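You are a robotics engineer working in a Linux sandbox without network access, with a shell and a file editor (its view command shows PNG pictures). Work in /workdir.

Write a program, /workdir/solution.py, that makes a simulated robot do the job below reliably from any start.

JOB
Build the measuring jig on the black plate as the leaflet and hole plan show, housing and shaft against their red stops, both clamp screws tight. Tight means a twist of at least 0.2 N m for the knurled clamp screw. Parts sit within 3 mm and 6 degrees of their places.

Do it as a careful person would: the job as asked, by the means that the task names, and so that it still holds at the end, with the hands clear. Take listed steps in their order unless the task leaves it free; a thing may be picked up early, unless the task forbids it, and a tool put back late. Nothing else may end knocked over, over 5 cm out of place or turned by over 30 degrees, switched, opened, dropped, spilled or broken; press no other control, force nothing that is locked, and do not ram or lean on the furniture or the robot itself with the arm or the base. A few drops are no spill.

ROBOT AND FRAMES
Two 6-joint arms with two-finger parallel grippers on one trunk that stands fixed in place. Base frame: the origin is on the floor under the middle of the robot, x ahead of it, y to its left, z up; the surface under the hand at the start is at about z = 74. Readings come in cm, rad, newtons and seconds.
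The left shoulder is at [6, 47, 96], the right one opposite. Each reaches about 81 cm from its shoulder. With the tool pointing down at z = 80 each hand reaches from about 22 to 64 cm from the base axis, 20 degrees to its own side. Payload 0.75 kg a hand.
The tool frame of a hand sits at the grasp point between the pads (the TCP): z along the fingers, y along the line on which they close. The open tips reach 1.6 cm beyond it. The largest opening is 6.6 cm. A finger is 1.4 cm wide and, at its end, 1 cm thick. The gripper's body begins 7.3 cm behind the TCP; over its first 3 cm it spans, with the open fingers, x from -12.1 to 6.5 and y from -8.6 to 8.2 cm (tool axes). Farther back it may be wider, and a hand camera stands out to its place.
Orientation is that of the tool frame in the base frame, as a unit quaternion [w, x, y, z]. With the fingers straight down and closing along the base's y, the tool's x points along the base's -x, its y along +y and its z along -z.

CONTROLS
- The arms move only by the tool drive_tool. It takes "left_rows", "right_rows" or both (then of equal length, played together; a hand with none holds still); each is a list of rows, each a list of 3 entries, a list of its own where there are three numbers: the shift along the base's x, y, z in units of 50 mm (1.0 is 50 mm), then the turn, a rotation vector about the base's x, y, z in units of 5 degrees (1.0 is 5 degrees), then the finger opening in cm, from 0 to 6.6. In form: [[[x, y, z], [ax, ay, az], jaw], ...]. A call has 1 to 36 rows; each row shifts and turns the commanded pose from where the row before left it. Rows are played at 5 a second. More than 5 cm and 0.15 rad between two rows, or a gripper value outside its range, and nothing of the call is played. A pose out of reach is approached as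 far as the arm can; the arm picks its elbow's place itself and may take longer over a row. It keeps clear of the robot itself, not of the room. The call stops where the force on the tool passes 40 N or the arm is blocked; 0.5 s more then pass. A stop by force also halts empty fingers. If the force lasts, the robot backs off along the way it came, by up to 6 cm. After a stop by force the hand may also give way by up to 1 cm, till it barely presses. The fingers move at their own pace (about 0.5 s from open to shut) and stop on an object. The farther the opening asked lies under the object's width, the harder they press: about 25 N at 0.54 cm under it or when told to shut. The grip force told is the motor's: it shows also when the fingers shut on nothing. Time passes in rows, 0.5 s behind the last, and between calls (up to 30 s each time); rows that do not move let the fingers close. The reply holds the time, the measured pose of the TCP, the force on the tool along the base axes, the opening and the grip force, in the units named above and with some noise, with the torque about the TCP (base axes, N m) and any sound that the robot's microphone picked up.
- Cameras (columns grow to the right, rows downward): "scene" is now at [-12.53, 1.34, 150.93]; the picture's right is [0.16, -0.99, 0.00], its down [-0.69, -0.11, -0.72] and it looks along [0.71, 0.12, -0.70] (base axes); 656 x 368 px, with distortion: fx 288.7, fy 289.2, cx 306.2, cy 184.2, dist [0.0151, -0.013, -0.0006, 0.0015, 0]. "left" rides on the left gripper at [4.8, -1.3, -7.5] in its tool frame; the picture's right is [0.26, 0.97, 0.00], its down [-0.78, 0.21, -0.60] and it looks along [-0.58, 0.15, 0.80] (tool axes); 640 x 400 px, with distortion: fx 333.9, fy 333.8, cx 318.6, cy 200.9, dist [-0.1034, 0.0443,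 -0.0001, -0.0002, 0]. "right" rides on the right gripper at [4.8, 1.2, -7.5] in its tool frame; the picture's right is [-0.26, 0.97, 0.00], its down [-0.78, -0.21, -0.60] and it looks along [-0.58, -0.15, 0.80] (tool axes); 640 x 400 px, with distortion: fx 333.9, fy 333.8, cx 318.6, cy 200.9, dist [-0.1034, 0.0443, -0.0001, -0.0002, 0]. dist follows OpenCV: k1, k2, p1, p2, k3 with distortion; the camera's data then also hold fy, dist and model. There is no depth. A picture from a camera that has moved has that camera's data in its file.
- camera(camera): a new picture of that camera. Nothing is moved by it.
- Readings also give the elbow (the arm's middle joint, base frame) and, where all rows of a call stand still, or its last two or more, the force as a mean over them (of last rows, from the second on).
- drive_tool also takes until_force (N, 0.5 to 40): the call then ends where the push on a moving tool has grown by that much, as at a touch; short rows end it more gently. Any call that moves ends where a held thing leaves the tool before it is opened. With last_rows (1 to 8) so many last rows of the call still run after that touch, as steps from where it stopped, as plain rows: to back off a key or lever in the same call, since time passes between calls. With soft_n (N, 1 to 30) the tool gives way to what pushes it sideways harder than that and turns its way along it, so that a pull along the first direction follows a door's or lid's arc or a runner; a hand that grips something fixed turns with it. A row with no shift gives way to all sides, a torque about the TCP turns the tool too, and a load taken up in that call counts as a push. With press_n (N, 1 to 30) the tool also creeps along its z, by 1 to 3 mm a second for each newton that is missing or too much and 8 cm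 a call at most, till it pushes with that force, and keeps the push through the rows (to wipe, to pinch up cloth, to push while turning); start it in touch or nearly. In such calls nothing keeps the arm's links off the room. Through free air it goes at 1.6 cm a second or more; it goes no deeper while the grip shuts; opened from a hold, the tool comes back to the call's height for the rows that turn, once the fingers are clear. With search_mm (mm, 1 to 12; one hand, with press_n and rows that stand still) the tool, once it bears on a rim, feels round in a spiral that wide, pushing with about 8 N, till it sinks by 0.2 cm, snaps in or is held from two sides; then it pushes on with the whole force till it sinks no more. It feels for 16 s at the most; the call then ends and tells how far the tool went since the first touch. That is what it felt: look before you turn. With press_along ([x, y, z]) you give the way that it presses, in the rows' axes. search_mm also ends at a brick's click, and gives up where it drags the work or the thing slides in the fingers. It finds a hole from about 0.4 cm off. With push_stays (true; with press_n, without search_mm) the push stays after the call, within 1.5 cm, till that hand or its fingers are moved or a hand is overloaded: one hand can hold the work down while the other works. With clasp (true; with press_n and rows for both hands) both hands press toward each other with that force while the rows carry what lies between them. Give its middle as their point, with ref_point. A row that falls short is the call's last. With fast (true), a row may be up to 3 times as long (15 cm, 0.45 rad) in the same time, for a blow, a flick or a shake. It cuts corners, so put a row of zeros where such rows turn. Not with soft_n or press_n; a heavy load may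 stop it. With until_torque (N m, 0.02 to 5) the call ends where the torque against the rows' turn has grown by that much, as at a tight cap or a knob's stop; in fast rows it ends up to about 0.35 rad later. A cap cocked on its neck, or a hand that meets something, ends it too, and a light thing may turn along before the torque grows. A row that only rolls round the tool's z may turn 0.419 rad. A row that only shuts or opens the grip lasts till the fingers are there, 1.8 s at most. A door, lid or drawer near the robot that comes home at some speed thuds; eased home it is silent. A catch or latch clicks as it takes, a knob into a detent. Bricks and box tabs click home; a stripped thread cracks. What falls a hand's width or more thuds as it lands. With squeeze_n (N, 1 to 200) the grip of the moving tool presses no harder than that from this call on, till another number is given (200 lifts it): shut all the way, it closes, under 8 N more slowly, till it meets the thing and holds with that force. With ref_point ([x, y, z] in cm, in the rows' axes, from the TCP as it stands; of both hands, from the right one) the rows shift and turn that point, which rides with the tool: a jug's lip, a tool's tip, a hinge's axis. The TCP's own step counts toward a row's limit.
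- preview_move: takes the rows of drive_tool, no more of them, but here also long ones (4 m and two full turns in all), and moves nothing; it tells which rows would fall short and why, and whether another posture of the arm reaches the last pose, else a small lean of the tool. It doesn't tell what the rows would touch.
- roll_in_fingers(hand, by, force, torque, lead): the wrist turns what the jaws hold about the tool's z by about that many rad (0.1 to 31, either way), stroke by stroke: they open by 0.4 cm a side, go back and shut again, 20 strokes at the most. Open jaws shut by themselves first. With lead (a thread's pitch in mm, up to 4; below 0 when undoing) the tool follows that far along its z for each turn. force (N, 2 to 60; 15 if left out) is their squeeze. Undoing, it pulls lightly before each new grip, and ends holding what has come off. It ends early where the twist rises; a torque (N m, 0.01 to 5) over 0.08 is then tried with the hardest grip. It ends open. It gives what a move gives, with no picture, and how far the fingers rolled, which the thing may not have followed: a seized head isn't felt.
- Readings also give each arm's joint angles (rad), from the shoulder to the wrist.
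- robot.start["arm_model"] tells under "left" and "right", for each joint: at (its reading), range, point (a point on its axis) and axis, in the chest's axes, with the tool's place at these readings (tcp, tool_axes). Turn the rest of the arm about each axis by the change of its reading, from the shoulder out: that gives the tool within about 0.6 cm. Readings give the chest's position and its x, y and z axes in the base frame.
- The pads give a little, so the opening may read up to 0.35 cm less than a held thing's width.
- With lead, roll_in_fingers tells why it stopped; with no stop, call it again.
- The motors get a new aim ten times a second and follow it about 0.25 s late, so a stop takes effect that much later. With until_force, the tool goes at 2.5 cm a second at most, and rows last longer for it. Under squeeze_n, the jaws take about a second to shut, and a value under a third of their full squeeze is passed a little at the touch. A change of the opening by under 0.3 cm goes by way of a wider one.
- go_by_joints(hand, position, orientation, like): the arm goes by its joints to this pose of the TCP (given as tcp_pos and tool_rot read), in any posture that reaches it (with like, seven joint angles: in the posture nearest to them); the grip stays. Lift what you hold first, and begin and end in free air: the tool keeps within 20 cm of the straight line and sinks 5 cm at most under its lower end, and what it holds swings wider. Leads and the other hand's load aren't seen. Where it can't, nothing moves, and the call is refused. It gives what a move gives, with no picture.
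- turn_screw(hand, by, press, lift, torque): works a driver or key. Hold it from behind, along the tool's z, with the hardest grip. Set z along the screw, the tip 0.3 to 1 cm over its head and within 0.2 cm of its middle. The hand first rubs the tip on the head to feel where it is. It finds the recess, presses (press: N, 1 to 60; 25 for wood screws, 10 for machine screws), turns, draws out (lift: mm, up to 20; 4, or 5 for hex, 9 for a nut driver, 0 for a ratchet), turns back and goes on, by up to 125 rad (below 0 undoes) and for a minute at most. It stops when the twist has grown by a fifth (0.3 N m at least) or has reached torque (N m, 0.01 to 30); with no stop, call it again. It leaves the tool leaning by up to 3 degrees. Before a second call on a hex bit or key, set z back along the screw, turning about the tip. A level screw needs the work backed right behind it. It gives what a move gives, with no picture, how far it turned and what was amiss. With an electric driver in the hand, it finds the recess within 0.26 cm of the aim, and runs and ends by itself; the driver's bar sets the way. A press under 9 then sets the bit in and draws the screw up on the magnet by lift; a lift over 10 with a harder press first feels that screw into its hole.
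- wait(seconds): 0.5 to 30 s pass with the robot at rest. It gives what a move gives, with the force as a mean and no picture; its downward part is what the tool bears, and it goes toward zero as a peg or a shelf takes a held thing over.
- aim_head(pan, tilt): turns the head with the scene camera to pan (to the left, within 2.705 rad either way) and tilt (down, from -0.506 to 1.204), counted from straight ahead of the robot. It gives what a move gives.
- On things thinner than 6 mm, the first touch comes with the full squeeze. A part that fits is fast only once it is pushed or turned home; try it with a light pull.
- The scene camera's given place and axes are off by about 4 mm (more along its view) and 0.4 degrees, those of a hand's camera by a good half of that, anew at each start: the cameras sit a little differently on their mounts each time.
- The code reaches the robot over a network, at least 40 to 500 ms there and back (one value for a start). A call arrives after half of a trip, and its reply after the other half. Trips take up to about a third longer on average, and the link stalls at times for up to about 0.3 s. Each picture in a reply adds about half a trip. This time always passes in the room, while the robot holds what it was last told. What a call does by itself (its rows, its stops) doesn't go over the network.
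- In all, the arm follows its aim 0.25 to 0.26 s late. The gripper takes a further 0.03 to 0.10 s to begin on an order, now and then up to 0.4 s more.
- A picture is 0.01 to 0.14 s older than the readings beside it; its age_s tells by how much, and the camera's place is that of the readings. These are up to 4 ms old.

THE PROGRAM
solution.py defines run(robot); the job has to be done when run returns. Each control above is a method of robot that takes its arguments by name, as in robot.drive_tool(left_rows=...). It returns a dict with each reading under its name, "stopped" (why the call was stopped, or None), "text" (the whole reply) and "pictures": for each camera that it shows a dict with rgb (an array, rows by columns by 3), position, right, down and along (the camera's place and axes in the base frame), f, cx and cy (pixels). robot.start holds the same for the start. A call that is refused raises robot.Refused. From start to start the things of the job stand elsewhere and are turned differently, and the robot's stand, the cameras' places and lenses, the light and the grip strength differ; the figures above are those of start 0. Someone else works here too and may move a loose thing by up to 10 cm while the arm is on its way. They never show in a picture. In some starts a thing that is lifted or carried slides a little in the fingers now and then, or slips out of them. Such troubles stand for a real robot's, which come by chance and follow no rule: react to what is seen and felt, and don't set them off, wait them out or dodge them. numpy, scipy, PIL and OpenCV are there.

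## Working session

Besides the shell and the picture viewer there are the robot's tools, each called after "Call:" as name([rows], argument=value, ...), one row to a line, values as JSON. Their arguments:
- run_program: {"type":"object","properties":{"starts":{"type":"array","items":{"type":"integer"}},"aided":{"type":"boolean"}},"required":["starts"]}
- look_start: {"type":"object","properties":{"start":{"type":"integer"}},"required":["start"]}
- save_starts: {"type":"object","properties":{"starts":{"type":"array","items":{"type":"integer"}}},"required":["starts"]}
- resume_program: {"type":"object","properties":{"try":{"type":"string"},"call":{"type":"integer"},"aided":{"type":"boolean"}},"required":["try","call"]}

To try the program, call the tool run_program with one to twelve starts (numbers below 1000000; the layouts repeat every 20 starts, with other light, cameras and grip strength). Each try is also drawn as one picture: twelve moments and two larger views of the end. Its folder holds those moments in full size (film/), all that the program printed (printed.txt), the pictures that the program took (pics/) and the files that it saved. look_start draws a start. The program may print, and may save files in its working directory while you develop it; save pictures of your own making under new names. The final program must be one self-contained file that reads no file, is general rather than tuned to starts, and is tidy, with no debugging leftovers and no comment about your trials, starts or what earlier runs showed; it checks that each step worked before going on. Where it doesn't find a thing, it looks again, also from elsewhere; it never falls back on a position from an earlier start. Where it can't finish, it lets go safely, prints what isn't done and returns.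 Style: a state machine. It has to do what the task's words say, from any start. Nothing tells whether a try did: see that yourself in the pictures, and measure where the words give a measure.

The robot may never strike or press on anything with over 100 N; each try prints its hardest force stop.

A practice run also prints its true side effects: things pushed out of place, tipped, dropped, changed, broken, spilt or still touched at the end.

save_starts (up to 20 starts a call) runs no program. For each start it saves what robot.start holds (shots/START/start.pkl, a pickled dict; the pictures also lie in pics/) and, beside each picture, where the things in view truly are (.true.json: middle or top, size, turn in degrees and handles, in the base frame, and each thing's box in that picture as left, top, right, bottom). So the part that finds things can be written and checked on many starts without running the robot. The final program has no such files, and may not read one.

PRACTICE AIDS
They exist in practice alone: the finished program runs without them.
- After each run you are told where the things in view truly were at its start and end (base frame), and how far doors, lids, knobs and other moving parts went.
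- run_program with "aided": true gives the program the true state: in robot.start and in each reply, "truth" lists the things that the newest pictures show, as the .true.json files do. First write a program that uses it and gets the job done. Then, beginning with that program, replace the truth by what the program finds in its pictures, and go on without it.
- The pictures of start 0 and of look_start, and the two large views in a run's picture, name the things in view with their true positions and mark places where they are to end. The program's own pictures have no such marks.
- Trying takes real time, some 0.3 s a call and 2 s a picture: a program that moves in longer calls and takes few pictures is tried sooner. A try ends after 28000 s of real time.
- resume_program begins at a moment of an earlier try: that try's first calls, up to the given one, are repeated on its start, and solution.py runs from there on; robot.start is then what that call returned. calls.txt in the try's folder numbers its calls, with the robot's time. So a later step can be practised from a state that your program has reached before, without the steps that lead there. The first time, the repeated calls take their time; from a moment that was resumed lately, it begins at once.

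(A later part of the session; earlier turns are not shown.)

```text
Setback: let fall at [  2.46 -43.05   8.26]
Setback: let fall at [  0.66 -43.13   8.46]
Setback: let fall at [12.08 17.11  9.94]
Setback: the vee block is not where it was
Setback: let fall at [ 4.86 46.84  8.45]
Setback: let fall at [ -7.09 -24.47  10.8 ]
Setback: let fall at [ -7.58 -24.96  10.24]
Setback: let fall at [-8.6  29.89  9.96]
Setback: no way to bring a stop pin to A3
Setback: the stop pin has shifted
Setback: no way to bring a stop pin to A3
Setback: no way to bring a stop pin to A3
Setback: no way to bring a stop pin to A3
FAILED stop pin
Setback: let fall at [  6.22 -53.86   8.04]
Setback: let fall at [ 11.58 -53.88  10.14]
Setback: let fall at [ 10.66 -43.34   8.57]
Setback: let fall at [ 14.07 -41.53   8.49]
Setback: let fall at [24.05 39.66 10.26]
Setback: let fall at [ 9.07 53.28  9.74]
Setback: let fall at [15.17 26.17 11.87]
Setback: let fall at [-13.2    0.73   7.72]
Setback: let fall at [ 11.43 -59.57  10.14]
Setback: let fall at [ 14.26 -59.66   9.41]
Setback: let fall at [-13.5   41.25  10.43]
Setback: let fall at [ 8.62 43.45 10.11]
Setback: let fall at [-1.22 45.99  9.09]
Setback: let fall at [-1.05 46.2   8.64]
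Setback: let fall at [ 13.22 -59.03  10.76]
Setback: let fall at [  9.22 -59.15   7.94]
Setback: let fall at [-13.5  -13.24  11.24]
Setback: let fall at [-13.37 -13.17  11.52]
Setback: the clamp screw has shifted
Setback: let fall at [ 18.89 -40.35   8.43]
Setback: let fall at [ 16.76 -38.98   7.56]
Setback: let fall at [ 13.32 -59.66   9.73]
Setback: let fall at [ 12.2  -59.56   8.63]
time limit

start 106: the program ran to its end; ended at 3238 s after 1797 calls; force stops 0; side effects: none; picture: runs/025_start106/film.png
truly, at the start (base frame, cm): blue rest post middle [36.7, 11.0, 75.6], turned 32.0 degrees; blue rest post middle [39.2, 18.8, 75.6], turned -16.0 degrees; blue rest post middle [39.7, 41.5, 75.6], turned -60.0 degrees; red stop pin middle [42.6, 30.0, 77.7], turned -90.0 degrees; red stop pin middle [48.2, 24.6, 77.7], turned -82.0 degrees; red stop pin middle [53.8, 35.4, 77.7], turned -74.0 degrees; red stop pin middle [59.4, 30.0, 77.7], turned -66.0 degrees; green heel post middle [67.0, 33.5, 76.5], turned 44.0 degrees; green heel post middle [57.0, 12.0, 77.3], turned -119.0 degrees; steel vee block middle [35.0, 19.5, 76.1], turned -167.0 degrees; steel vee block middle [57.0, 43.0, 76.1], turned 126.0 degrees; white reference ball middle [54.4, 19.3, 74.9], turned 112.0 degrees; aluminium bearing housing middle [38.4, -26.3, 75.4], turned 143.0 degrees; brass shaft middle [50.3, -36.2, 75.5], turned -9.0 degrees; yellow clamp strap middle [57.9, -48.7, 74.5], turned 71.0 degrees; yellow clamp strap middle [64.8, -7.0, 74.5], turned 138.0 degrees
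truly, at the end (base frame, cm): blue rest post middle [37.0, 57.9, 75.6], turned 68.0 degrees; blue rest post middle [39.2, 18.8, 75.6], turned -16.0 degrees; blue rest post middle [39.7, 41.5, 75.6], turned -60.0 degrees; red stop pin middle [42.6, 30.0, 77.7], turned -90.0 degrees; red stop pin middle [39.2, 51.1, 76.8], turned -36.0 degrees; red stop pin middle [53.8, 35.4, 77.7], turned -74.0 degrees; red stop pin middle [59.4, 30.0, 77.7], turned -66.0 degrees; green heel post middle [46.1, 53.1, 74.8], turned -90.0 degrees; green heel post middle [57.0, 12.0, 77.3], turned -119.0 degrees; steel vee block middle [41.0, -41.9, 74.7], turned 90.0 degrees; steel vee block middle [57.0, 43.0, 76.1], turned 126.0 degrees; white reference ball middle [36.0, 46.1, 74.9], turned -96.0 degrees; aluminium bearing housing middle [47.9, -52.9, 75.4], turned -29.0 degrees; brass shaft middle [48.9, -31.8, 75.2], turned -90.0 degrees; yellow clamp strap middle [39.0, -18.2, 74.9], turned 81.0 degrees; yellow clamp strap middle [64.8, -7.0, 74.5], turned 138.0 degrees
Setback: let fall at [-12.71 -27.46  10.06]
Setback: let fall at [-13.66 -28.11   9.66]
Setback: the housing is not where it was
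Setback: let fall at [ -0.92 -35.65   9.68]
Setback: let fall at [  4.3  -35.2    8.09]
Setback: let fall at [  8.34 -44.85  10.93]
Setback: let fall at [  7.85 -45.73  10.  ]
Setback: let fall at [ -6.88 -27.93   7.31]
Setback: let fall at [ -9.69 -26.34   9.52]
Setback: let fall at [  0.43 -32.06   7.5 ]
Setback: let fall at [ -1.84 -31.14  10.01]
Setback: the shaft has slipped out of the fingers
Setback: let fall at [-5.94 -2.97 11.85]
Setback: let fall at [-16.34  -9.33   9.3 ]
Setback: let fall at [-10.37 -50.82  11.55]
Setback: let fall at [-10.79 -51.22  11.48]
Setback: let fall at [-2.72 23.73 13.08]
Setback: the stop pin has slipped out of the fingers
Setback: the shaft has shifted
Setback: let fall at [  1.53 -33.81   8.38]
Setback: let fall at [ -1.49 -33.     9.66]
Setback: the strap has shifted
Setback: let fall at [-12.25 -20.07  10.4 ]
Setback: let fall at [-14.72 -17.32   8.85]
Setback: let fall at [15.79 34.17  9.71]
Setback: let fall at [14.02 40.07  9.49]
Setback: let fall at [ 3.59 19.19  7.59]
Setback: let fall at [ 7.44 17.6   7.42]
Setback: let fall at [  0.78 -30.42  10.43]
Setback: let fall at [ -3.72 -30.66   7.31]
Setback: let fall at [-14.09  10.13  11.8 ]
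Setback: let fall at [-15.08  10.33   8.95]
Setback: let fall at [ -3.85 -51.88  11.17]
Setback: let fall at [ -4.82 -52.75   9.84]
Setback: let fall at [ -1.56 -25.69  10.46]
Setback: let fall at [ -1.92 -26.65   7.48]
Setback: let fall at [-11.65 -15.65  10.48]
Setback: let fall at [-12.01 -15.73  10.73]
Setback: the strap has shifted
time limit

start 107: the program ran to its end; ended at 2878 s after 1855 calls; force stops 0; side effects: none; picture: runs/025_start107/film.png
truly, at the start (base frame, cm): blue rest post middle [53.6, 25.6, 74.9], turned 175.0 degrees; blue rest post middle [61.2, 12.2, 75.6], turned 6.0 degrees; blue rest post middle [29.1, 33.7, 75.6], turned 55.0 degrees; red stop pin middle [37.6, 35.0, 77.7], turned -90.0 degrees; red stop pin middle [43.2, 29.6, 77.7], turned -82.0 degrees; red stop pin middle [48.8, 40.4, 77.7], turned -74.0 degrees; red stop pin middle [54.4, 35.0, 77.7], turned -66.0 degrees; green heel post middle [29.5, 40.2, 76.5], turned -117.0 degrees; green heel post middle [29.2, 23.1, 76.5], turned -158.0 degrees; steel vee block middle [64.6, 20.7, 76.1], turned -63.0 degrees; steel vee block middle [59.9, 38.9, 74.7], turned -83.0 degrees; white reference ball middle [60.7, 2.1, 77.3], turned -71.0 degrees; aluminium bearing housing middle [33.9, -30.2, 75.4], turned -80.0 degrees; brass shaft middle [42.2, -45.1, 75.2], turned 172.0 degrees; yellow clamp strap middle [34.2, -15.2, 74.5], turned 46.0 degrees; yellow clamp strap middle [63.5, -7.0, 74.5], turned 56.0 degrees
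truly, at the end (base frame, cm): blue rest post middle [53.6, 25.6, 74.9], turned 175.0 degrees; blue rest post middle [51.0, 51.0, 74.9], turned 89.0 degrees; blue rest post middle [29.1, 33.7, 75.6], turned 55.0 degrees; red stop pin middle [37.6, 35.0, 77.7], turned -90.0 degrees; red stop pin middle [43.2, 29.6, 77.7], turned -82.0 degrees; red stop pin middle [48.8, 40.4, 77.7], turned -74.0 degrees; red stop pin middle [44.9, 61.0, 74.6], turned 0.0 degrees; green heel post middle [33.1, 56.1, 76.5], turned 127.0 degrees; green heel post middle [29.2, 23.1, 76.5], turned -158.0 degrees; steel vee block middle [64.6, 20.7, 76.1], turned -63.0 degrees; steel vee block middle [35.2, -43.0, 74.7], turned -90.0 degrees; white reference ball middle [70.8, 3.1, 75.0], turned 77.0 degrees; aluminium bearing housing middle [32.2, -54.0, 75.4], turned 0.0 degrees; brass shaft middle [44.9, -26.5, 75.2], turned 120.0 degrees; yellow clamp strap middle [34.2, -15.2, 74.5], turned 46.0 degrees; yellow clamp strap middle [41.1, 49.0, 74.5], turned 180.0 degrees
Setback: let fall at [-13.95 -13.22   8.02]
Setback: let fall at [-13.1   -9.23  10.61]
Setback: let fall at [-11.96 -35.07   8.53]
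Setback: let fall at [-12.75 -35.31  10.06]
Setback: let fall at [ 8.75 29.98 11.9 ]
Setback: let fall at [14.78 47.71 10.11]
FAILED stop pin
Setback: let fall at [ -3.82 -49.33  11.09]
Setback: let fall at [ -4.27 -48.6    7.8 ]
Setback: let fall at [-14.69 -13.08   7.65]
Setback: let fall at [-15.55 -12.2    7.57]
Setback: let fall at [-16.16  35.44  12.14]
Setback: let fall at [ 1.78 47.22  7.28]
Setback: let fall at [14.07 -2.69 12.23]
Setback: no way to bring a reference ball to E1
Setback: no way to bring a reference ball to E1
Setback: no way to bring a reference ball to E1
Setback: no way to bring a reference ball to E1
Setback: no way to bring a reference ball to E1
FAILED reference ball
Setback: let fall at [ -2.38 -31.39  11.2 ]
Setback: let fall at [  1.62 -29.36   8.86]
Setback: let fall at [15.07  7.19 11.99]
Setback: let fall at [12.78  8.02  9.79]
Setback: let fall at [-13.76 -32.09  11.01]
Setback: let fall at [-14.99 -32.76  11.53]
Setback: let fall at [ -1.53 -30.79   9.  ]
Setback: let fall at [ -4.94 -32.5    9.88]
Setback: let fall at [-12.33   8.41   9.78]
Setback: let fall at [-14.81   8.19   9.5 ]
Setback: let fall at [ 11.74 -38.51   9.  ]
time limit

start 108: the program ran to its end; ended at 3134 s after 1852 calls; force stops 0; side effects: fx rest1 on the floor; picture: runs/025_start108/film.png
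truly, at the start (base frame, cm): blue rest post middle [62.7, 28.0, 75.6], turned 132.0 degrees; blue rest post middle [31.1, 43.7, 75.6], turned 9.0 degrees; blue rest post middle [29.7, 12.3, 75.6], turned 79.0 degrees; red stop pin middle [37.6, 35.0, 77.7], turned -90.0 degrees; red stop pin middle [43.2, 29.6, 77.7], turned -82.0 degrees; red stop pin middle [48.8, 40.4, 77.7], turned -74.0 degrees; red stop pin middle [54.4, 35.0, 77.7], turned -66.0 degrees; green heel post middle [58.2, 44.2, 76.5], turned -116.0 degrees; green heel post middle [30.9, 16.7, 76.5], turned -98.0 degrees; steel vee block middle [48.9, 20.7, 76.7], turned -151.0 degrees; steel vee block middle [58.0, 18.8, 76.1], turned 121.0 degrees; white reference ball middle [32.1, 28.9, 77.3], turned -94.0 degrees; aluminium bearing housing middle [43.7, -22.4, 75.4], turned 116.0 degrees; brass shaft middle [55.8, -33.4, 75.2], turned 40.0 degrees; yellow clamp strap middle [63.1, 13.4, 74.5], turned 94.0 degrees; yellow clamp strap middle [32.3, -10.1, 74.5], turned 139.0 degrees
truly, at the end (base frame, cm): blue rest post middle [62.7, 28.0, 75.6], turned 132.0 degrees; blue rest post middle [27.6, 8.6, 74.9], turned 156.0 degrees; red stop pin middle [37.6, 35.0, 77.7], turned -90.0 degrees; red stop pin middle [31.1, 63.9, 76.8], turned 165.0 degrees; red stop pin middle [48.8, 40.4, 77.7], turned -74.0 degrees; red stop pin middle [54.4, 35.0, 77.7], turned -66.0 degrees; green heel post middle [37.1, 61.0, 76.5], turned -161.0 degrees; green heel post middle [30.9, 20.1, 76.5], turned -148.0 degrees; steel vee block middle [33.9, -46.9, 76.1], turned 90.0 degrees; steel vee block middle [58.0, 18.8, 76.1], turned 121.0 degrees; white reference ball middle [38.1, 53.0, 75.0], turned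 55.0 degrees; aluminium bearing housing middle [48.2, -43.9, 75.4], turned 59.0 degrees; brass shaft middle [43.1, -54.1, 75.2], turned -90.0 degrees; yellow clamp strap middle [31.0, -14.0, 74.5], turned 60.0 degrees; yellow clamp strap middle [33.0, -40.9, 74.5], turned 30.0 degrees; knurled clamp screw middle [65.5, -17.1, 74.9], turned 5.0 degrees
Setback: let fall at [12.25 39.81  9.14]
Setback: let fall at [ 4.9  45.04  8.31]
Setback: let fall at [-13.13  23.87   9.91]
Setback: let fall at [-13.57  23.58   9.38]
Setback: the shaft is not where it was
Setback: let fall at [ 16.58 -44.46   7.59]
Setback: let fall at [ 17.   -45.35   9.42]
Setback: let fall at [-14.8   38.99  11.91]
Setback: let fall at [-16.29  47.55   7.43]
Setback: not found: rest post
FAILED rest post
Setback: let fall at [ -2.3  -28.61   8.54]
Setback: let fall at [ -3.92 -28.21  11.13]
Setback: let fall at [  1.4  -57.46   9.58]
Setback: let fall at [  2.73 -61.41  10.84]
Setback: let fall at [-16.1  -13.05   7.93]
Setback: let fall at [-15.69 -16.5    8.82]
Setback: the clamp screw has shifted
Setback: let fall at [  5.33 -34.54   7.25]
Setback: let fall at [  3.67 -31.26  10.11]
Setback: the shaft has slipped out of the fingers
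Setback: let fall at [ -3.39 -60.12   7.8 ]
Setback: let fall at [ 1.85 15.17  8.8 ]
Setback: let fall at [-3.7  -8.97  8.36]
Setback: let fall at [ -7.   -27.37   8.88]
Setback: let fall at [ -7.24 -27.87  10.02]
Setback: let fall at [-2.66 24.58  9.79]
Setback: let fall at [-10.37  22.55   7.42]
Setback: let fall at [ -4.97 -57.65   8.28]
Setback: let fall at [ -7.78 -57.68  10.86]
Setback: let fall at [-11.95   1.43  10.9 ]
Setback: let fall at [-12.15   0.63   9.  ]
Setback: let fall at [-14.79  11.95   8.97]
Setback: let fall at [ 1.98 46.22  8.47]
Setback: let fall at [-6.04 47.01  8.36]
time limit

start 110: the program ran to its end; ended at 2919 s after 1949 calls; force stops 0; side effects: fx heel1 on the floor; picture: runs/025_start110/film.png
truly, at the start (base frame, cm): blue rest post middle [39.3, 2.9, 75.6], turned 46.0 degrees; blue rest post middle [43.2, 3.5, 75.6], turned 103.0 degrees; blue rest post middle [38.4, 16.9, 75.6], turned -147.0 degrees; red stop pin middle [47.6, 30.0, 77.7], turned -90.0 degrees; red stop pin middle [53.2, 24.6, 77.7], turned -82.0 degrees; red stop pin middle [58.8, 35.4, 77.7], turned -74.0 degrees; red stop pin middle [64.4, 30.0, 77.7], turned -66.0 degrees; green heel post middle [46.6, -6.3, 76.5], turned -159.0 degrees; green heel post middle [41.8, 12.2, 76.5], turned -101.0 degrees; steel vee block middle [68.7, 12.4, 76.1], turned -98.0 degrees; steel vee block middle [68.2, 28.5, 76.1], turned 33.0 degrees; white reference ball middle [52.4, 20.0, 74.9], turned -89.0 degrees; aluminium bearing housing middle [45.5, -29.9, 75.4], turned 43.0 degrees; brass shaft middle [63.1, -50.5, 75.2], turned -74.0 degrees; yellow clamp strap middle [42.3, -12.5, 74.5], turned 88.0 degrees; yellow clamp strap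 middle [43.8, -43.7, 74.5], turned 40.0 degrees
truly, at the end (base frame, cm): blue rest post middle [49.3, 53.8, 75.6], turned 118.0 degrees; blue rest post middle [43.2, 3.5, 75.6], turned 103.0 degrees; blue rest post middle [38.4, 16.9, 75.6], turned -147.0 degrees; red stop pin middle [47.6, 30.0, 77.7], turned -90.0 degrees; red stop pin middle [41.1, 46.9, 76.8], turned -15.0 degrees; red stop pin middle [58.8, 35.4, 77.7], turned -74.0 degrees; red stop pin middle [64.4, 30.0, 77.7], turned -66.0 degrees; green heel post middle [46.6, -6.3, 76.5], turned -159.0 degrees; steel vee block middle [68.7, 12.4, 76.1], turned -98.0 degrees; steel vee block middle [68.2, 28.5, 76.1], turned 33.0 degrees; white reference ball middle [49.2, 46.9, 77.3], turned -70.0 degrees; aluminium bearing housing middle [46.9, -55.0, 75.4], turned 0.0 degrees; brass shaft middle [40.8, -15.9, 75.2], turned -60.0 degrees; yellow clamp strap middle [44.1, -32.9, 74.5], turned -30.0 degrees; yellow clamp strap middle [43.8, -43.7, 74.5], turned 40.0 degrees; knurled clamp screw middle [59.5, -25.8, 74.9], turned -141.0 degrees
Setback: let fall at [-11.62 -30.38  11.68]
Setback: let fall at [-11.72 -31.32  12.87]
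Setback: let fall at [-3.2  24.53  9.24]
Setback: let fall at [-8.4  51.82  9.59]
Setback: let fall at [  7.39 -50.68   9.79]
Setback: let fall at [  3.31 -52.18  10.05]
Setback: let fall at [-11.09 -32.95  10.62]
Setback: let fall at [-10.97 -31.15   7.34]
FAILED strap
Setback: let fall at [-14.29  11.91  11.74]
Setback: let fall at [-13.94  10.83   9.17]
Setback: let fall at [-8.9  45.11  8.02]
Setback: let fall at [-12.13  50.41  10.14]
Setback: let fall at [  1.85 -55.51   8.25]
Setback: let fall at [  2.95 -57.65   7.75]
Setback: let fall at [-17.51   2.67  11.79]
Setback: the rest post has shifted
Setback: let fall at [-14.5    9.06  11.39]
Setback: let fall at [ -9.49 -54.94   8.67]
Setback: let fall at [ -8.98 -54.86  10.15]
Setback: let fall at [-14.6  -16.05   8.4 ]
Setback: let fall at [-14.88 -16.33  10.29]
Setback: let fall at [-11.85 -28.22  10.44]
Setback: let fall at [ -8.99 -35.01   7.97]
time limit

start 111: the program ran to its end; ended at 3176 s after 1780 calls; force stops 0; side effects: fx stop0 on the floor; fx vee0 on the floor; fx ball0 on the floor; picture: runs/025_start111/film.png
truly, at the start (base frame, cm): blue rest post middle [54.4, 36.3, 75.6], turned -65.0 degrees; blue rest post middle [58.9, 45.2, 75.6], turned 167.0 degrees; blue rest post middle [24.4, 58.3, 75.6], turned -69.0 degrees; red stop pin middle [32.6, 50.0, 77.7], turned -90.0 degrees; red stop pin middle [38.2, 44.6, 77.7], turned -82.0 degrees; red stop pin middle [43.8, 55.4, 77.7], turned -74.0 degrees; red stop pin middle [49.4, 50.0, 77.7], turned -66.0 degrees; green heel post middle [50.1, 29.9, 76.5], turned 31.0 degrees; green heel post middle [29.1, 20.9, 76.5], turned -7.0 degrees; steel vee block middle [28.9, 53.1, 76.1], turned -59.0 degrees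; steel vee block middle [56.3, 23.7, 76.1], turned 79.0 degrees; white reference ball middle [24.1, 30.3, 77.3], turned 69.0 degrees; aluminium bearing housing middle [32.5, -11.4, 75.4], turned -2.0 degrees; brass shaft middle [51.1, -24.9, 75.2], turned -81.0 degrees; yellow clamp strap middle [25.3, -0.7, 74.5], turned -71.0 degrees; yellow clamp strap middle [43.9, -3.8, 74.5], turned -20.0 degrees
truly, at the end (base frame, cm): blue rest post middle [54.4, 36.3, 75.6], turned -65.0 degrees; blue rest post middle [27.1, 74.0, 75.6], turned 33.0 degrees; blue rest post middle [27.3, 59.8, 74.9], turned -65.0 degrees; red stop pin middle [38.2, 44.6, 77.7], turned -82.0 degrees; red stop pin middle [43.8, 55.4, 77.7], turned -74.0 degrees; red stop pin middle [49.4, 50.0, 77.7], turned -66.0 degrees; green heel post middle [50.1, 29.9, 76.5], turned 31.0 degrees; green heel post middle [26.0, 21.9, 74.8], turned -150.0 degrees; steel vee block middle [56.3, 23.7, 76.1], turned 79.0 degrees; aluminium bearing housing middle [44.1, 69.0, 75.4], turned -120.0 degrees; brass shaft middle [27.5, -21.3, 75.2], turned 150.0 degrees; yellow clamp strap middle [26.1, 10.9, 74.5], turned -121.0 degrees; yellow clamp strap middle [32.1, 68.0, 74.5], turned -150.0 degrees; knurled clamp screw middle [56.4, 2.3, 74.9], turned 56.0 degrees; knurled clamp screw middle [42.1, -27.6, 74.9], turned -7.0 degrees; leaflet middle [72.1, 47.7, 87.3], turned -88.0 degrees
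Setback: let fall at [-16.24   9.21  11.81]
Setback: not found: reference ball
FAILED reference ball
Setback: the shaft has slipped out of the fingers
Setback: let fall at [  7.83 -42.42  11.2 ]
Setback: let fall at [17.82 25.13 11.15]
Setback: let fall at [ 3.64 43.94 10.98]
Setback: let fall at [ -9.74 -30.15   9.35]
Setback: let fall at [ -9.68 -29.73  10.9 ]
Setback: let fall at [-13.93 -42.1    8.1 ]
Setback: let fall at [-13.13 -40.45  10.31]
Setback: let fall at [-14.82 -23.16  11.41]
Setback: let fall at [-14.78 -23.     9.35]
Setback: let fall at [ 14.36 -39.43   9.81]
Setback: let fall at [ 12.36 -36.63  10.2 ]
Setback: let fall at [-14.27 -41.43  10.82]
Setback: let fall at [-15.85 -44.21   7.83]
Setback: let fall at [-11.55  33.41  10.99]
Setback: let fall at [-12.02  33.76  11.34]
Setback: not found: vee block
FAILED vee block
Setback: let fall at [ -8.57 -28.65  10.  ]
Setback: let fall at [ -8.09 -28.9    9.55]
Setback: let fall at [-8.03 29.84 11.13]
Setback: not found: stop pin
FAILED stop pin
Setback: let fall at [-14.46 -41.71   8.14]
Setback: let fall at [-12.96 -39.55   8.06]
Setback: let fall at [  4.29 -24.4   10.16]
Setback: let fall at [  4.63 -22.87   7.56]
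Setback: let fall at [-11.75   0.79  12.45]
Setback: let fall at [-11.76   2.2    9.23]
Setback: let fall at [-13.5  -40.24   9.84]
Setback: let fall at [-13.59 -40.91   9.99]
Setback: let fall at [-15.69  38.84  10.53]
Setback: let fall at [-12.2   40.32   9.72]
time limit

start 116: the program ran to its end; ended at 3001 s after 1976 calls; force stops 0; side effects: fx shaft on the floor; picture: runs/025_start116/film.png
truly, at the start (base frame, cm): blue rest post middle [53.4, 36.9, 75.6], turned 141.0 degrees; blue rest post middle [48.8, 13.0, 75.6], turned 77.0 degrees; blue rest post middle [39.8, 47.2, 75.6], turned -53.0 degrees; red stop pin middle [27.6, 35.0, 77.7], turned -90.0 degrees; red stop pin middle [33.2, 29.6, 77.7], turned -82.0 degrees; red stop pin middle [38.8, 40.4, 77.7], turned -74.0 degrees; red stop pin middle [44.4, 35.0, 77.7], turned -66.0 degrees; green heel post middle [24.8, 12.0, 76.5], turned -98.0 degrees; green heel post middle [23.6, 16.5, 76.5], turned -83.0 degrees; steel vee block middle [52.3, 19.8, 76.1], turned -85.0 degrees; steel vee block middle [21.7, 34.9, 76.1], turned -150.0 degrees; white reference ball middle [23.5, 49.0, 77.3], turned 102.0 degrees; aluminium bearing housing middle [23.7, -27.9, 75.4], turned -54.0 degrees; brass shaft middle [42.9, -43.6, 75.2], turned -56.0 degrees; yellow clamp strap middle [55.1, -12.2, 74.5], turned 131.0 degrees; yellow clamp strap middle [35.7, -18.6, 74.5], turned -131.0 degrees
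truly, at the end (base frame, cm): blue rest post middle [53.4, 36.9, 75.6], turned 141.0 degrees; blue rest post middle [44.9, 56.9, 75.6], turned -177.0 degrees; blue rest post middle [36.0, 48.4, 74.9], turned -108.0 degrees; red stop pin middle [27.6, 35.0, 77.7], turned -90.0 degrees; red stop pin middle [38.0, 57.0, 76.8], turned -14.0 degrees; red stop pin middle [38.8, 40.4, 77.7], turned -74.0 degrees; red stop pin middle [44.4, 35.0, 77.7], turned -66.0 degrees; green heel post middle [32.5, 65.7, 74.8], turned -131.0 degrees; green heel post middle [23.6, 16.5, 76.5], turned -83.0 degrees; steel vee block middle [52.3, 19.8, 76.1], turned -85.0 degrees; steel vee block middle [27.0, 64.0, 74.7], turned -30.0 degrees; white reference ball middle [43.0, 64.0, 77.3], turned -97.0 degrees; aluminium bearing housing middle [39.0, -47.0, 75.4], turned 0.0 degrees; yellow clamp strap middle [34.9, -16.9, 74.5], turned 90.0 degrees; yellow clamp strap middle [35.9, -26.6, 74.9], turned -48.0 degrees; knurled clamp screw middle [53.4, -3.9, 74.9], turned -129.0 degrees
Setback: let fall at [  6.63 -48.58   7.13]
Setback: let fall at [  5.13 -49.08   9.63]
Setback: let fall at [ -1.61 -24.69   9.42]
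Setback: let fall at [ -1.4  -25.57   7.52]
Setback: let fall at [-11.     6.58   8.74]
Setback: let fall at [10.48 46.31  7.95]
Setback: the rest post is not where it was
Setback: the heel post is not where it was
Setback: let fall at [-11.85  44.1   11.9 ]
Setback: let fall at [-11.68  43.67   9.44]
Setback: let fall at [ 10.51 -57.22   9.43]
Setback: let fall at [ 10.23 -54.27  10.54]
Setback: let fall at [12.46  8.13  9.01]
Setback: let fall at [10.83 51.36  7.12]
Setback: let fall at [-12.13 -32.37  10.78]
Setback: let fall at [-12.19 -31.86   8.33]
Setback: let fall at [ 10.1  -55.37   7.82]
Setback: let fall at [  9.66 -58.75   9.43]
Setback: the strap has shifted
Setback: the strap has shifted
Setback: let fall at [ 16.21 -16.64  11.37]
Setback: let fall at [ 16.19 -16.62  11.26]
Setback: let fall at [  6.56 -35.15   9.58]
Setback: let fall at [  7.01 -33.13   8.13]
Setback: let fall at [ 10.25 -59.51   9.59]
Setback: let fall at [  9.87 -56.67   9.97]
Setback: let fall at [-14.02  30.24   9.32]
Setback: no way to bring a vee block to B9
Setback: no way to bring a vee block to B9
Setback: let fall at [11.76 44.3   8.03]
Setback: let fall at [ -1.7  -51.1    8.71]
Setback: let fall at [ -1.68 -51.83   9.92]
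Setback: let fall at [-2.6  24.44  9.12]
Setback: let fall at [17.46 46.62  7.99]
Setback: let fall at [ 14.49 -59.17   7.57]
Setback: let fall at [ 14.02 -62.26  10.6 ]
Setback: not found: shaft
FAILED shaft
Setback: let fall at [  0.66 -31.07  10.11]
Setback: the strap has shifted
time limit

start 119: the program ran to its end; ended at 3394 s after 1713 calls; force stops 0; side effects: fx heel1 on the floor; picture: runs/025_start119/film.png
truly, at the start (base frame, cm): blue rest post middle [37.6, 4.8, 75.6], turned 115.0 degrees; blue rest post middle [48.9, 43.6, 75.6], turned -165.0 degrees; blue rest post middle [34.8, 24.7, 75.6], turned -155.0 degrees; red stop pin middle [42.6, 30.0, 77.7], turned -90.0 degrees; red stop pin middle [48.2, 24.6, 77.7], turned -82.0 degrees; red stop pin middle [53.8, 35.4, 77.7], turned -74.0 degrees; red stop pin middle [59.4, 30.0, 77.7], turned -66.0 degrees; green heel post middle [66.8, 21.4, 76.5], turned -165.0 degrees; green heel post middle [38.6, 40.3, 76.5], turned 16.0 degrees; steel vee block middle [66.5, 43.0, 76.1], turned 98.0 degrees; steel vee block middle [33.8, 15.1, 76.1], turned -70.0 degrees; white reference ball middle [66.9, 8.0, 77.3], turned 25.0 degrees; aluminium bearing housing middle [39.7, -29.4, 75.4], turned 90.0 degrees; brass shaft middle [55.6, -45.0, 75.2], turned -135.0 degrees; yellow clamp strap middle [64.4, -8.9, 74.5], turned -26.0 degrees; yellow clamp strap middle [51.0, -29.6, 74.5], turned 148.0 degrees
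truly, at the end (base frame, cm): blue rest post middle [36.3, -49.9, 75.6], turned 11.0 degrees; blue rest post middle [48.9, 43.6, 75.6], turned -165.0 degrees; blue rest post middle [37.4, 5.5, 74.9], turned -87.0 degrees; red stop pin middle [42.6, 30.0, 77.7], turned -90.0 degrees; red stop pin middle [48.2, 24.6, 77.7], turned -82.0 degrees; red stop pin middle [53.8, 35.4, 77.7], turned -74.0 degrees; red stop pin middle [59.4, 30.0, 77.7], turned -66.0 degrees; green heel post middle [62.8, 22.7, 74.8], turned 1.0 degrees; green heel post middle [55.4, 170.2, 0.8], turned 86.0 degrees; steel vee block middle [66.5, 43.0, 76.1], turned 98.0 degrees; aluminium bearing housing middle [41.1, -27.0, 75.4], turned 59.0 degrees; brass shaft middle [36.3, -58.6, 75.2], turned -120.0 degrees; yellow clamp strap middle [64.4, -8.9, 74.5], turned -26.0 degrees; yellow clamp strap middle [40.2, -50.2, 74.9], turned 48.0 degrees; knurled clamp screw middle [41.7, -46.2, 74.9], turned -92.0 degrees
Setback: let fall at [ -2.6  -28.04  10.97]
Setback: let fall at [ -1.84 -49.06   9.87]
Setback: the strap has shifted
FAILED strap
Setback: let fall at [-11.63  40.56  10.99]
Setback: let fall at [-15.78  -3.46  10.38]
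Setback: the heel post has slipped out of the fingers
Setback: not found: heel post
FAILED heel post
Setback: let fall at [15.09  8.34 12.05]
Setback: let fall at [15.18  8.35  9.88]
Setback: the fingers have no proper hold of the reference ball
Setback: let fall at [  4.69 -45.26   7.17]
Setback: let fall at [  4.86 -45.11  10.73]
Setback: let fall at [-15.95  24.32  11.12]
Setback: let fall at [-12.4   -1.63  10.91]
Setback: let fall at [-11.98 -30.11  10.69]
Setback: let fall at [-12.35 -30.4   10.56]
Setback: let fall at [-14.57 -43.14  10.08]
Setback: let fall at [-11.72 -43.49   8.87]
Setback: no way to bring a strap to B6
Setback: no way to bring a strap to B6
Setback: no way to bring a strap to B6
Setback: no way to bring a strap to B6
Setback: no way to bring a strap to B6
Setback: no way to bring a strap to B6
FAILED strap
Setback: let fall at [ 11.38 -23.64  11.95]
Setback: let fall at [-12.24 -11.93  10.22]
Setback: the clamp screw is not where it was
Setback: let fall at [-14.63 -59.6   10.34]
Setback: let fall at [-15.15 -59.29   7.86]
Setback: let fall at [-6.29 -0.1  10.78]
Setback: let fall at [-15.72 -14.78   8.01]
Setback: not found: vee block
time limit

start 120: the program ran to its end; ended at 2791 s after 1800 calls; force stops 1, the hardest at 50 N; side effects: fx heel0 on the floor; fx ball0 on the floor; fx heel0 is still touched; picture: runs/025_start120/film.png
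truly, at the start (base frame, cm): blue rest post middle [29.5, 18.0, 75.6], turned -149.0 degrees; blue rest post middle [34.1, 18.3, 75.6], turned 170.0 degrees; blue rest post middle [32.1, 22.2, 75.6], turned 133.0 degrees; red stop pin middle [37.6, 35.0, 77.7], turned -90.0 degrees; red stop pin middle [43.2, 29.6, 77.7], turned -82.0 degrees; red stop pin middle [48.8, 40.4, 77.7], turned -74.0 degrees; red stop pin middle [54.4, 35.0, 77.7], turned -66.0 degrees; green heel post middle [34.0, 3.1, 76.5], turned -118.0 degrees; green heel post middle [40.2, 22.7, 76.5], turned 110.0 degrees; steel vee block middle [55.0, 50.4, 76.1], turned 138.0 degrees; steel vee block middle [62.9, 25.6, 76.1], turned -178.0 degrees; white reference ball middle [31.1, 12.5, 77.3], turned -119.0 degrees; aluminium bearing housing middle [40.8, -23.0, 75.4], turned -153.0 degrees; brass shaft middle [49.9, -38.1, 75.2], turned -57.0 degrees; yellow clamp strap middle [33.0, -35.6, 74.5], turned -77.0 degrees; yellow clamp strap middle [52.5, -14.1, 74.5], turned 19.0 degrees
truly, at the end (base frame, cm): blue rest post middle [40.0, 53.8, 75.6], turned -150.0 degrees; blue rest post middle [32.1, 22.2, 75.6], turned 133.0 degrees; red stop pin middle [37.6, 35.0, 77.7], turned -90.0 degrees; red stop pin middle [36.0, 17.2, 74.6], turned -176.0 degrees; red stop pin middle [48.8, 40.4, 77.7], turned -74.0 degrees; red stop pin middle [54.4, 35.0, 77.7], turned -66.0 degrees; green heel post middle [33.0, 52.8, 76.5], turned -158.0 degrees; steel vee block middle [35.8, -28.1, 76.1], turned -150.0 degrees; steel vee block middle [62.9, 25.6, 76.1], turned -178.0 degrees; aluminium bearing housing middle [36.0, -54.2, 75.4], turned 0.0 degrees; brass shaft middle [32.8, -10.3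, 75.2], turned -31.0 degrees; yellow clamp strap middle [47.2, -43.0, 74.5], turned 0.0 degrees; yellow clamp strap middle [36.0, 63.8, 74.5], turned -150.0 degrees; knurled clamp screw middle [43.4, -13.4, 74.9], turned 137.0 degrees; knurled clamp screw middle [48.4, -54.0, 74.9], turned 25.0 degrees
Setback: the housing is not where it was
Setback: let fall at [ -9.92 -25.22   9.58]
Setback: let fall at [-10.15 -25.22   9.86]
Setback: let fall at [  4.06 -43.     9.49]
Setback: let fall at [  4.49 -45.22  10.85]
Setback: let fall at [-12.45 -10.28   9.64]
Setback: let fall at [-17.07 -10.14   8.08]
Setback: let fall at [ 16.45 -35.64  10.25]
Setback: let fall at [ 17.28 -32.36   7.61]
Setback: let fall at [ -1.28 -32.1    8.56]
Setback: let fall at [ -3.92 -33.47  10.64]
Setback: let fall at [ 8.22 46.06 10.15]
Setback: let fall at [-13.92 -10.7   10.36]
Setback: let fall at [ -6.94 -50.83  10.81]
Setback: let fall at [ -5.03 -51.82   9.97]
Setback: let fall at [-2.28 24.89  9.9 ]
Setback: no way to bring a stop pin to A3
Setback: no way to bring a stop pin to A3
Setback: no way to bring a stop pin to A3
Setback: no way to bring a stop pin to A3
Setback: no way to bring a stop pin to A3
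FAILED stop pin
Setback: let fall at [  1.28 -30.49  10.72]
Setback: let fall at [ -2.17 -32.37   9.83]
Setback: the shaft has slipped out of the fingers
Setback: the strap is not where it was
Setback: let fall at [-12.17 -42.72   9.79]
Setback: let fall at [-15.91 -40.36  10.7 ]
Setback: let fall at [-11.84  -1.83  12.36]
Setback: let fall at [-11.91  -1.2   11.51]
Setback: the left arm was stopped: stopped in row 1 (left hand): the force on the tool passed its limit at 50 N (the readings are from after the stop); the commanded pose is now the measured one
Setback: the left arm was stopped: stopped in row 2 (left hand): the held thing left the tool; the commanded pose is now the measured one
Setback: the heel post is not where it was
Setback: let fall at [-15.05   6.98   9.74]
Setback: not found: reference ball
FAILED reference ball
Setback: let fall at [ -2.61 -32.28   7.77]
Setback: let fall at [ -2.45 -32.05   9.23]
Setback: the rest post is not where it was
Setback: let fall at [-13.23   7.98   9.93]
Setback: let fall at [-13.08   8.33   7.05]
Setback: let fall at [-10.96 -59.26  11.06]
Setback: let fall at [-11.91 -56.29  11.18]
Setback: let fall at [-14.03 -16.97   8.41]
Setback: let fall at [-15.37 -19.41  11.11]
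time limit
```

```bash
cd /workdir; ls; wc -l src/*.py; cat st.sh; cat sb.sh; cat lg.sh
```

```text
C5.pkl
C6.pkl
a.py
a.sh
a.txt
a16.txt
a17.txt
a6.txt
b.txt
build.sh
calib.py
dv.py
e1.py
fake.py
final.py
final_v1.py
fx.py
kin.py
lay.py
lg.sh
lint.py
map.py
old
old5.py
pics
pl0.py
pl1.py
q.py
runs
sb.sh
shots
show.py
sight.pkl
sk.py
smoke.py
solution.py
src
src_ctx10
src_ctx11
src_ctx12
src_ctx13
src_ctx14
src_ctx4
src_ctx5
src_ctx8
src_ctx9
src_v1
st.sh
start0
sub.py
t.py
t2.py
t3.py
t4.py
t42.py
t54.py
tdet.py
things0.pkl
things1.pkl
things10.pkl
things11.pkl
things12.pkl
things16.pkl
things17.pkl
things18.pkl
things2.pkl
things3.pkl
things6.pkl
things7.pkl
things8.pkl
tp.py
tq.py
ts.py
tune.py
tune2.py
tw.py
tw.sh
tx.py
tx54.py
ul.py
v
v.png
    17 src/dev_log.py
   170 src/s10_geometry.py
   178 src/s15_shapes.py
   254 src/s20_arm.py
   183 src/s30_view.py
   132 src/s35_fit.py
   114 src/s40_scene.py
   156 src/s42_kinds.py
   267 src/s45_find.py
   313 src/s50_cell.py
   394 src/s55_plan.py
   404 src/s60_work.py
   226 src/s70_job.py
    13 src/x10.py
    19 src/x12.py
    33 src/x6.py
    21 src/x7.py
    28 src/x78.py
     6 src/x8.py
    15 src/x9.py
    55 src/x_common.py
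    31 src/xd.py
   102 src/xh.py
     1 src/xs.py
    56 src/xt.py
  3188 total
#!/bin/bash
# states and setbacks
grep -E "^\[|SETBACK|!!|^search" runs/$1/log.txt | grep -vE "^\[(choose|recover)" | cut -c1-230 | sed -E 's/ pic ([0-9]*) sim [0-9]*/ p\1/; s/ real [0-9]* cpu [0-9]*//; s/ +/ /g; s/\[ /[/g; s/ \]/]/g'
#!/bin/bash
# sb.sh run_start pattern before after
grep -vE '^    edge|along|inspect |^\[(choose|recover)' /workdir/runs/$1/log.txt | sed -E 's/ +/ /g; s/\[ /[/g; s/ \]/]/g; s/ real [0-9]+ cpu [0-9]+//' | cut -c1-200 | grep -B${3:-8} -A${4:-4} -m${5:-1} -E "$2"
#!/bin/bash
# lg.sh run_start fromcall nlines
awk -v c="call $2 " 'index($0,c){f=1} f' /workdir/runs/$1/log.txt | grep -v 'mean force' | sed -E 's/ +/ /g; s/\[ /[/g; s/ \]/]/g; s/edge want/e/' | head -${3:-60} | cut -c1-${4:-170}
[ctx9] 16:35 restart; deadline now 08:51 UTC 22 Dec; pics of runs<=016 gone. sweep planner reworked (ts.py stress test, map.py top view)
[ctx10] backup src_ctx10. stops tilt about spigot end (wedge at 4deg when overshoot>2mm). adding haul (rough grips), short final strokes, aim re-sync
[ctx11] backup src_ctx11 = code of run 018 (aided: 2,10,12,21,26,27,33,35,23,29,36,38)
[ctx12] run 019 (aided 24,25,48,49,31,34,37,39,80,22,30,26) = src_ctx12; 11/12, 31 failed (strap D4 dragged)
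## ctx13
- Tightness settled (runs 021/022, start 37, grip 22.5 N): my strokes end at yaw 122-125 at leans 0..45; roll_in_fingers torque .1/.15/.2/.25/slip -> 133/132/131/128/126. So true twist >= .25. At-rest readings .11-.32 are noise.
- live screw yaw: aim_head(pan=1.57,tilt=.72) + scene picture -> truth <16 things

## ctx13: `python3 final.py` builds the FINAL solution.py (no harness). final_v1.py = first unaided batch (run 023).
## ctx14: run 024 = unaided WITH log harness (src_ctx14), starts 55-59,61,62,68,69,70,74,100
```

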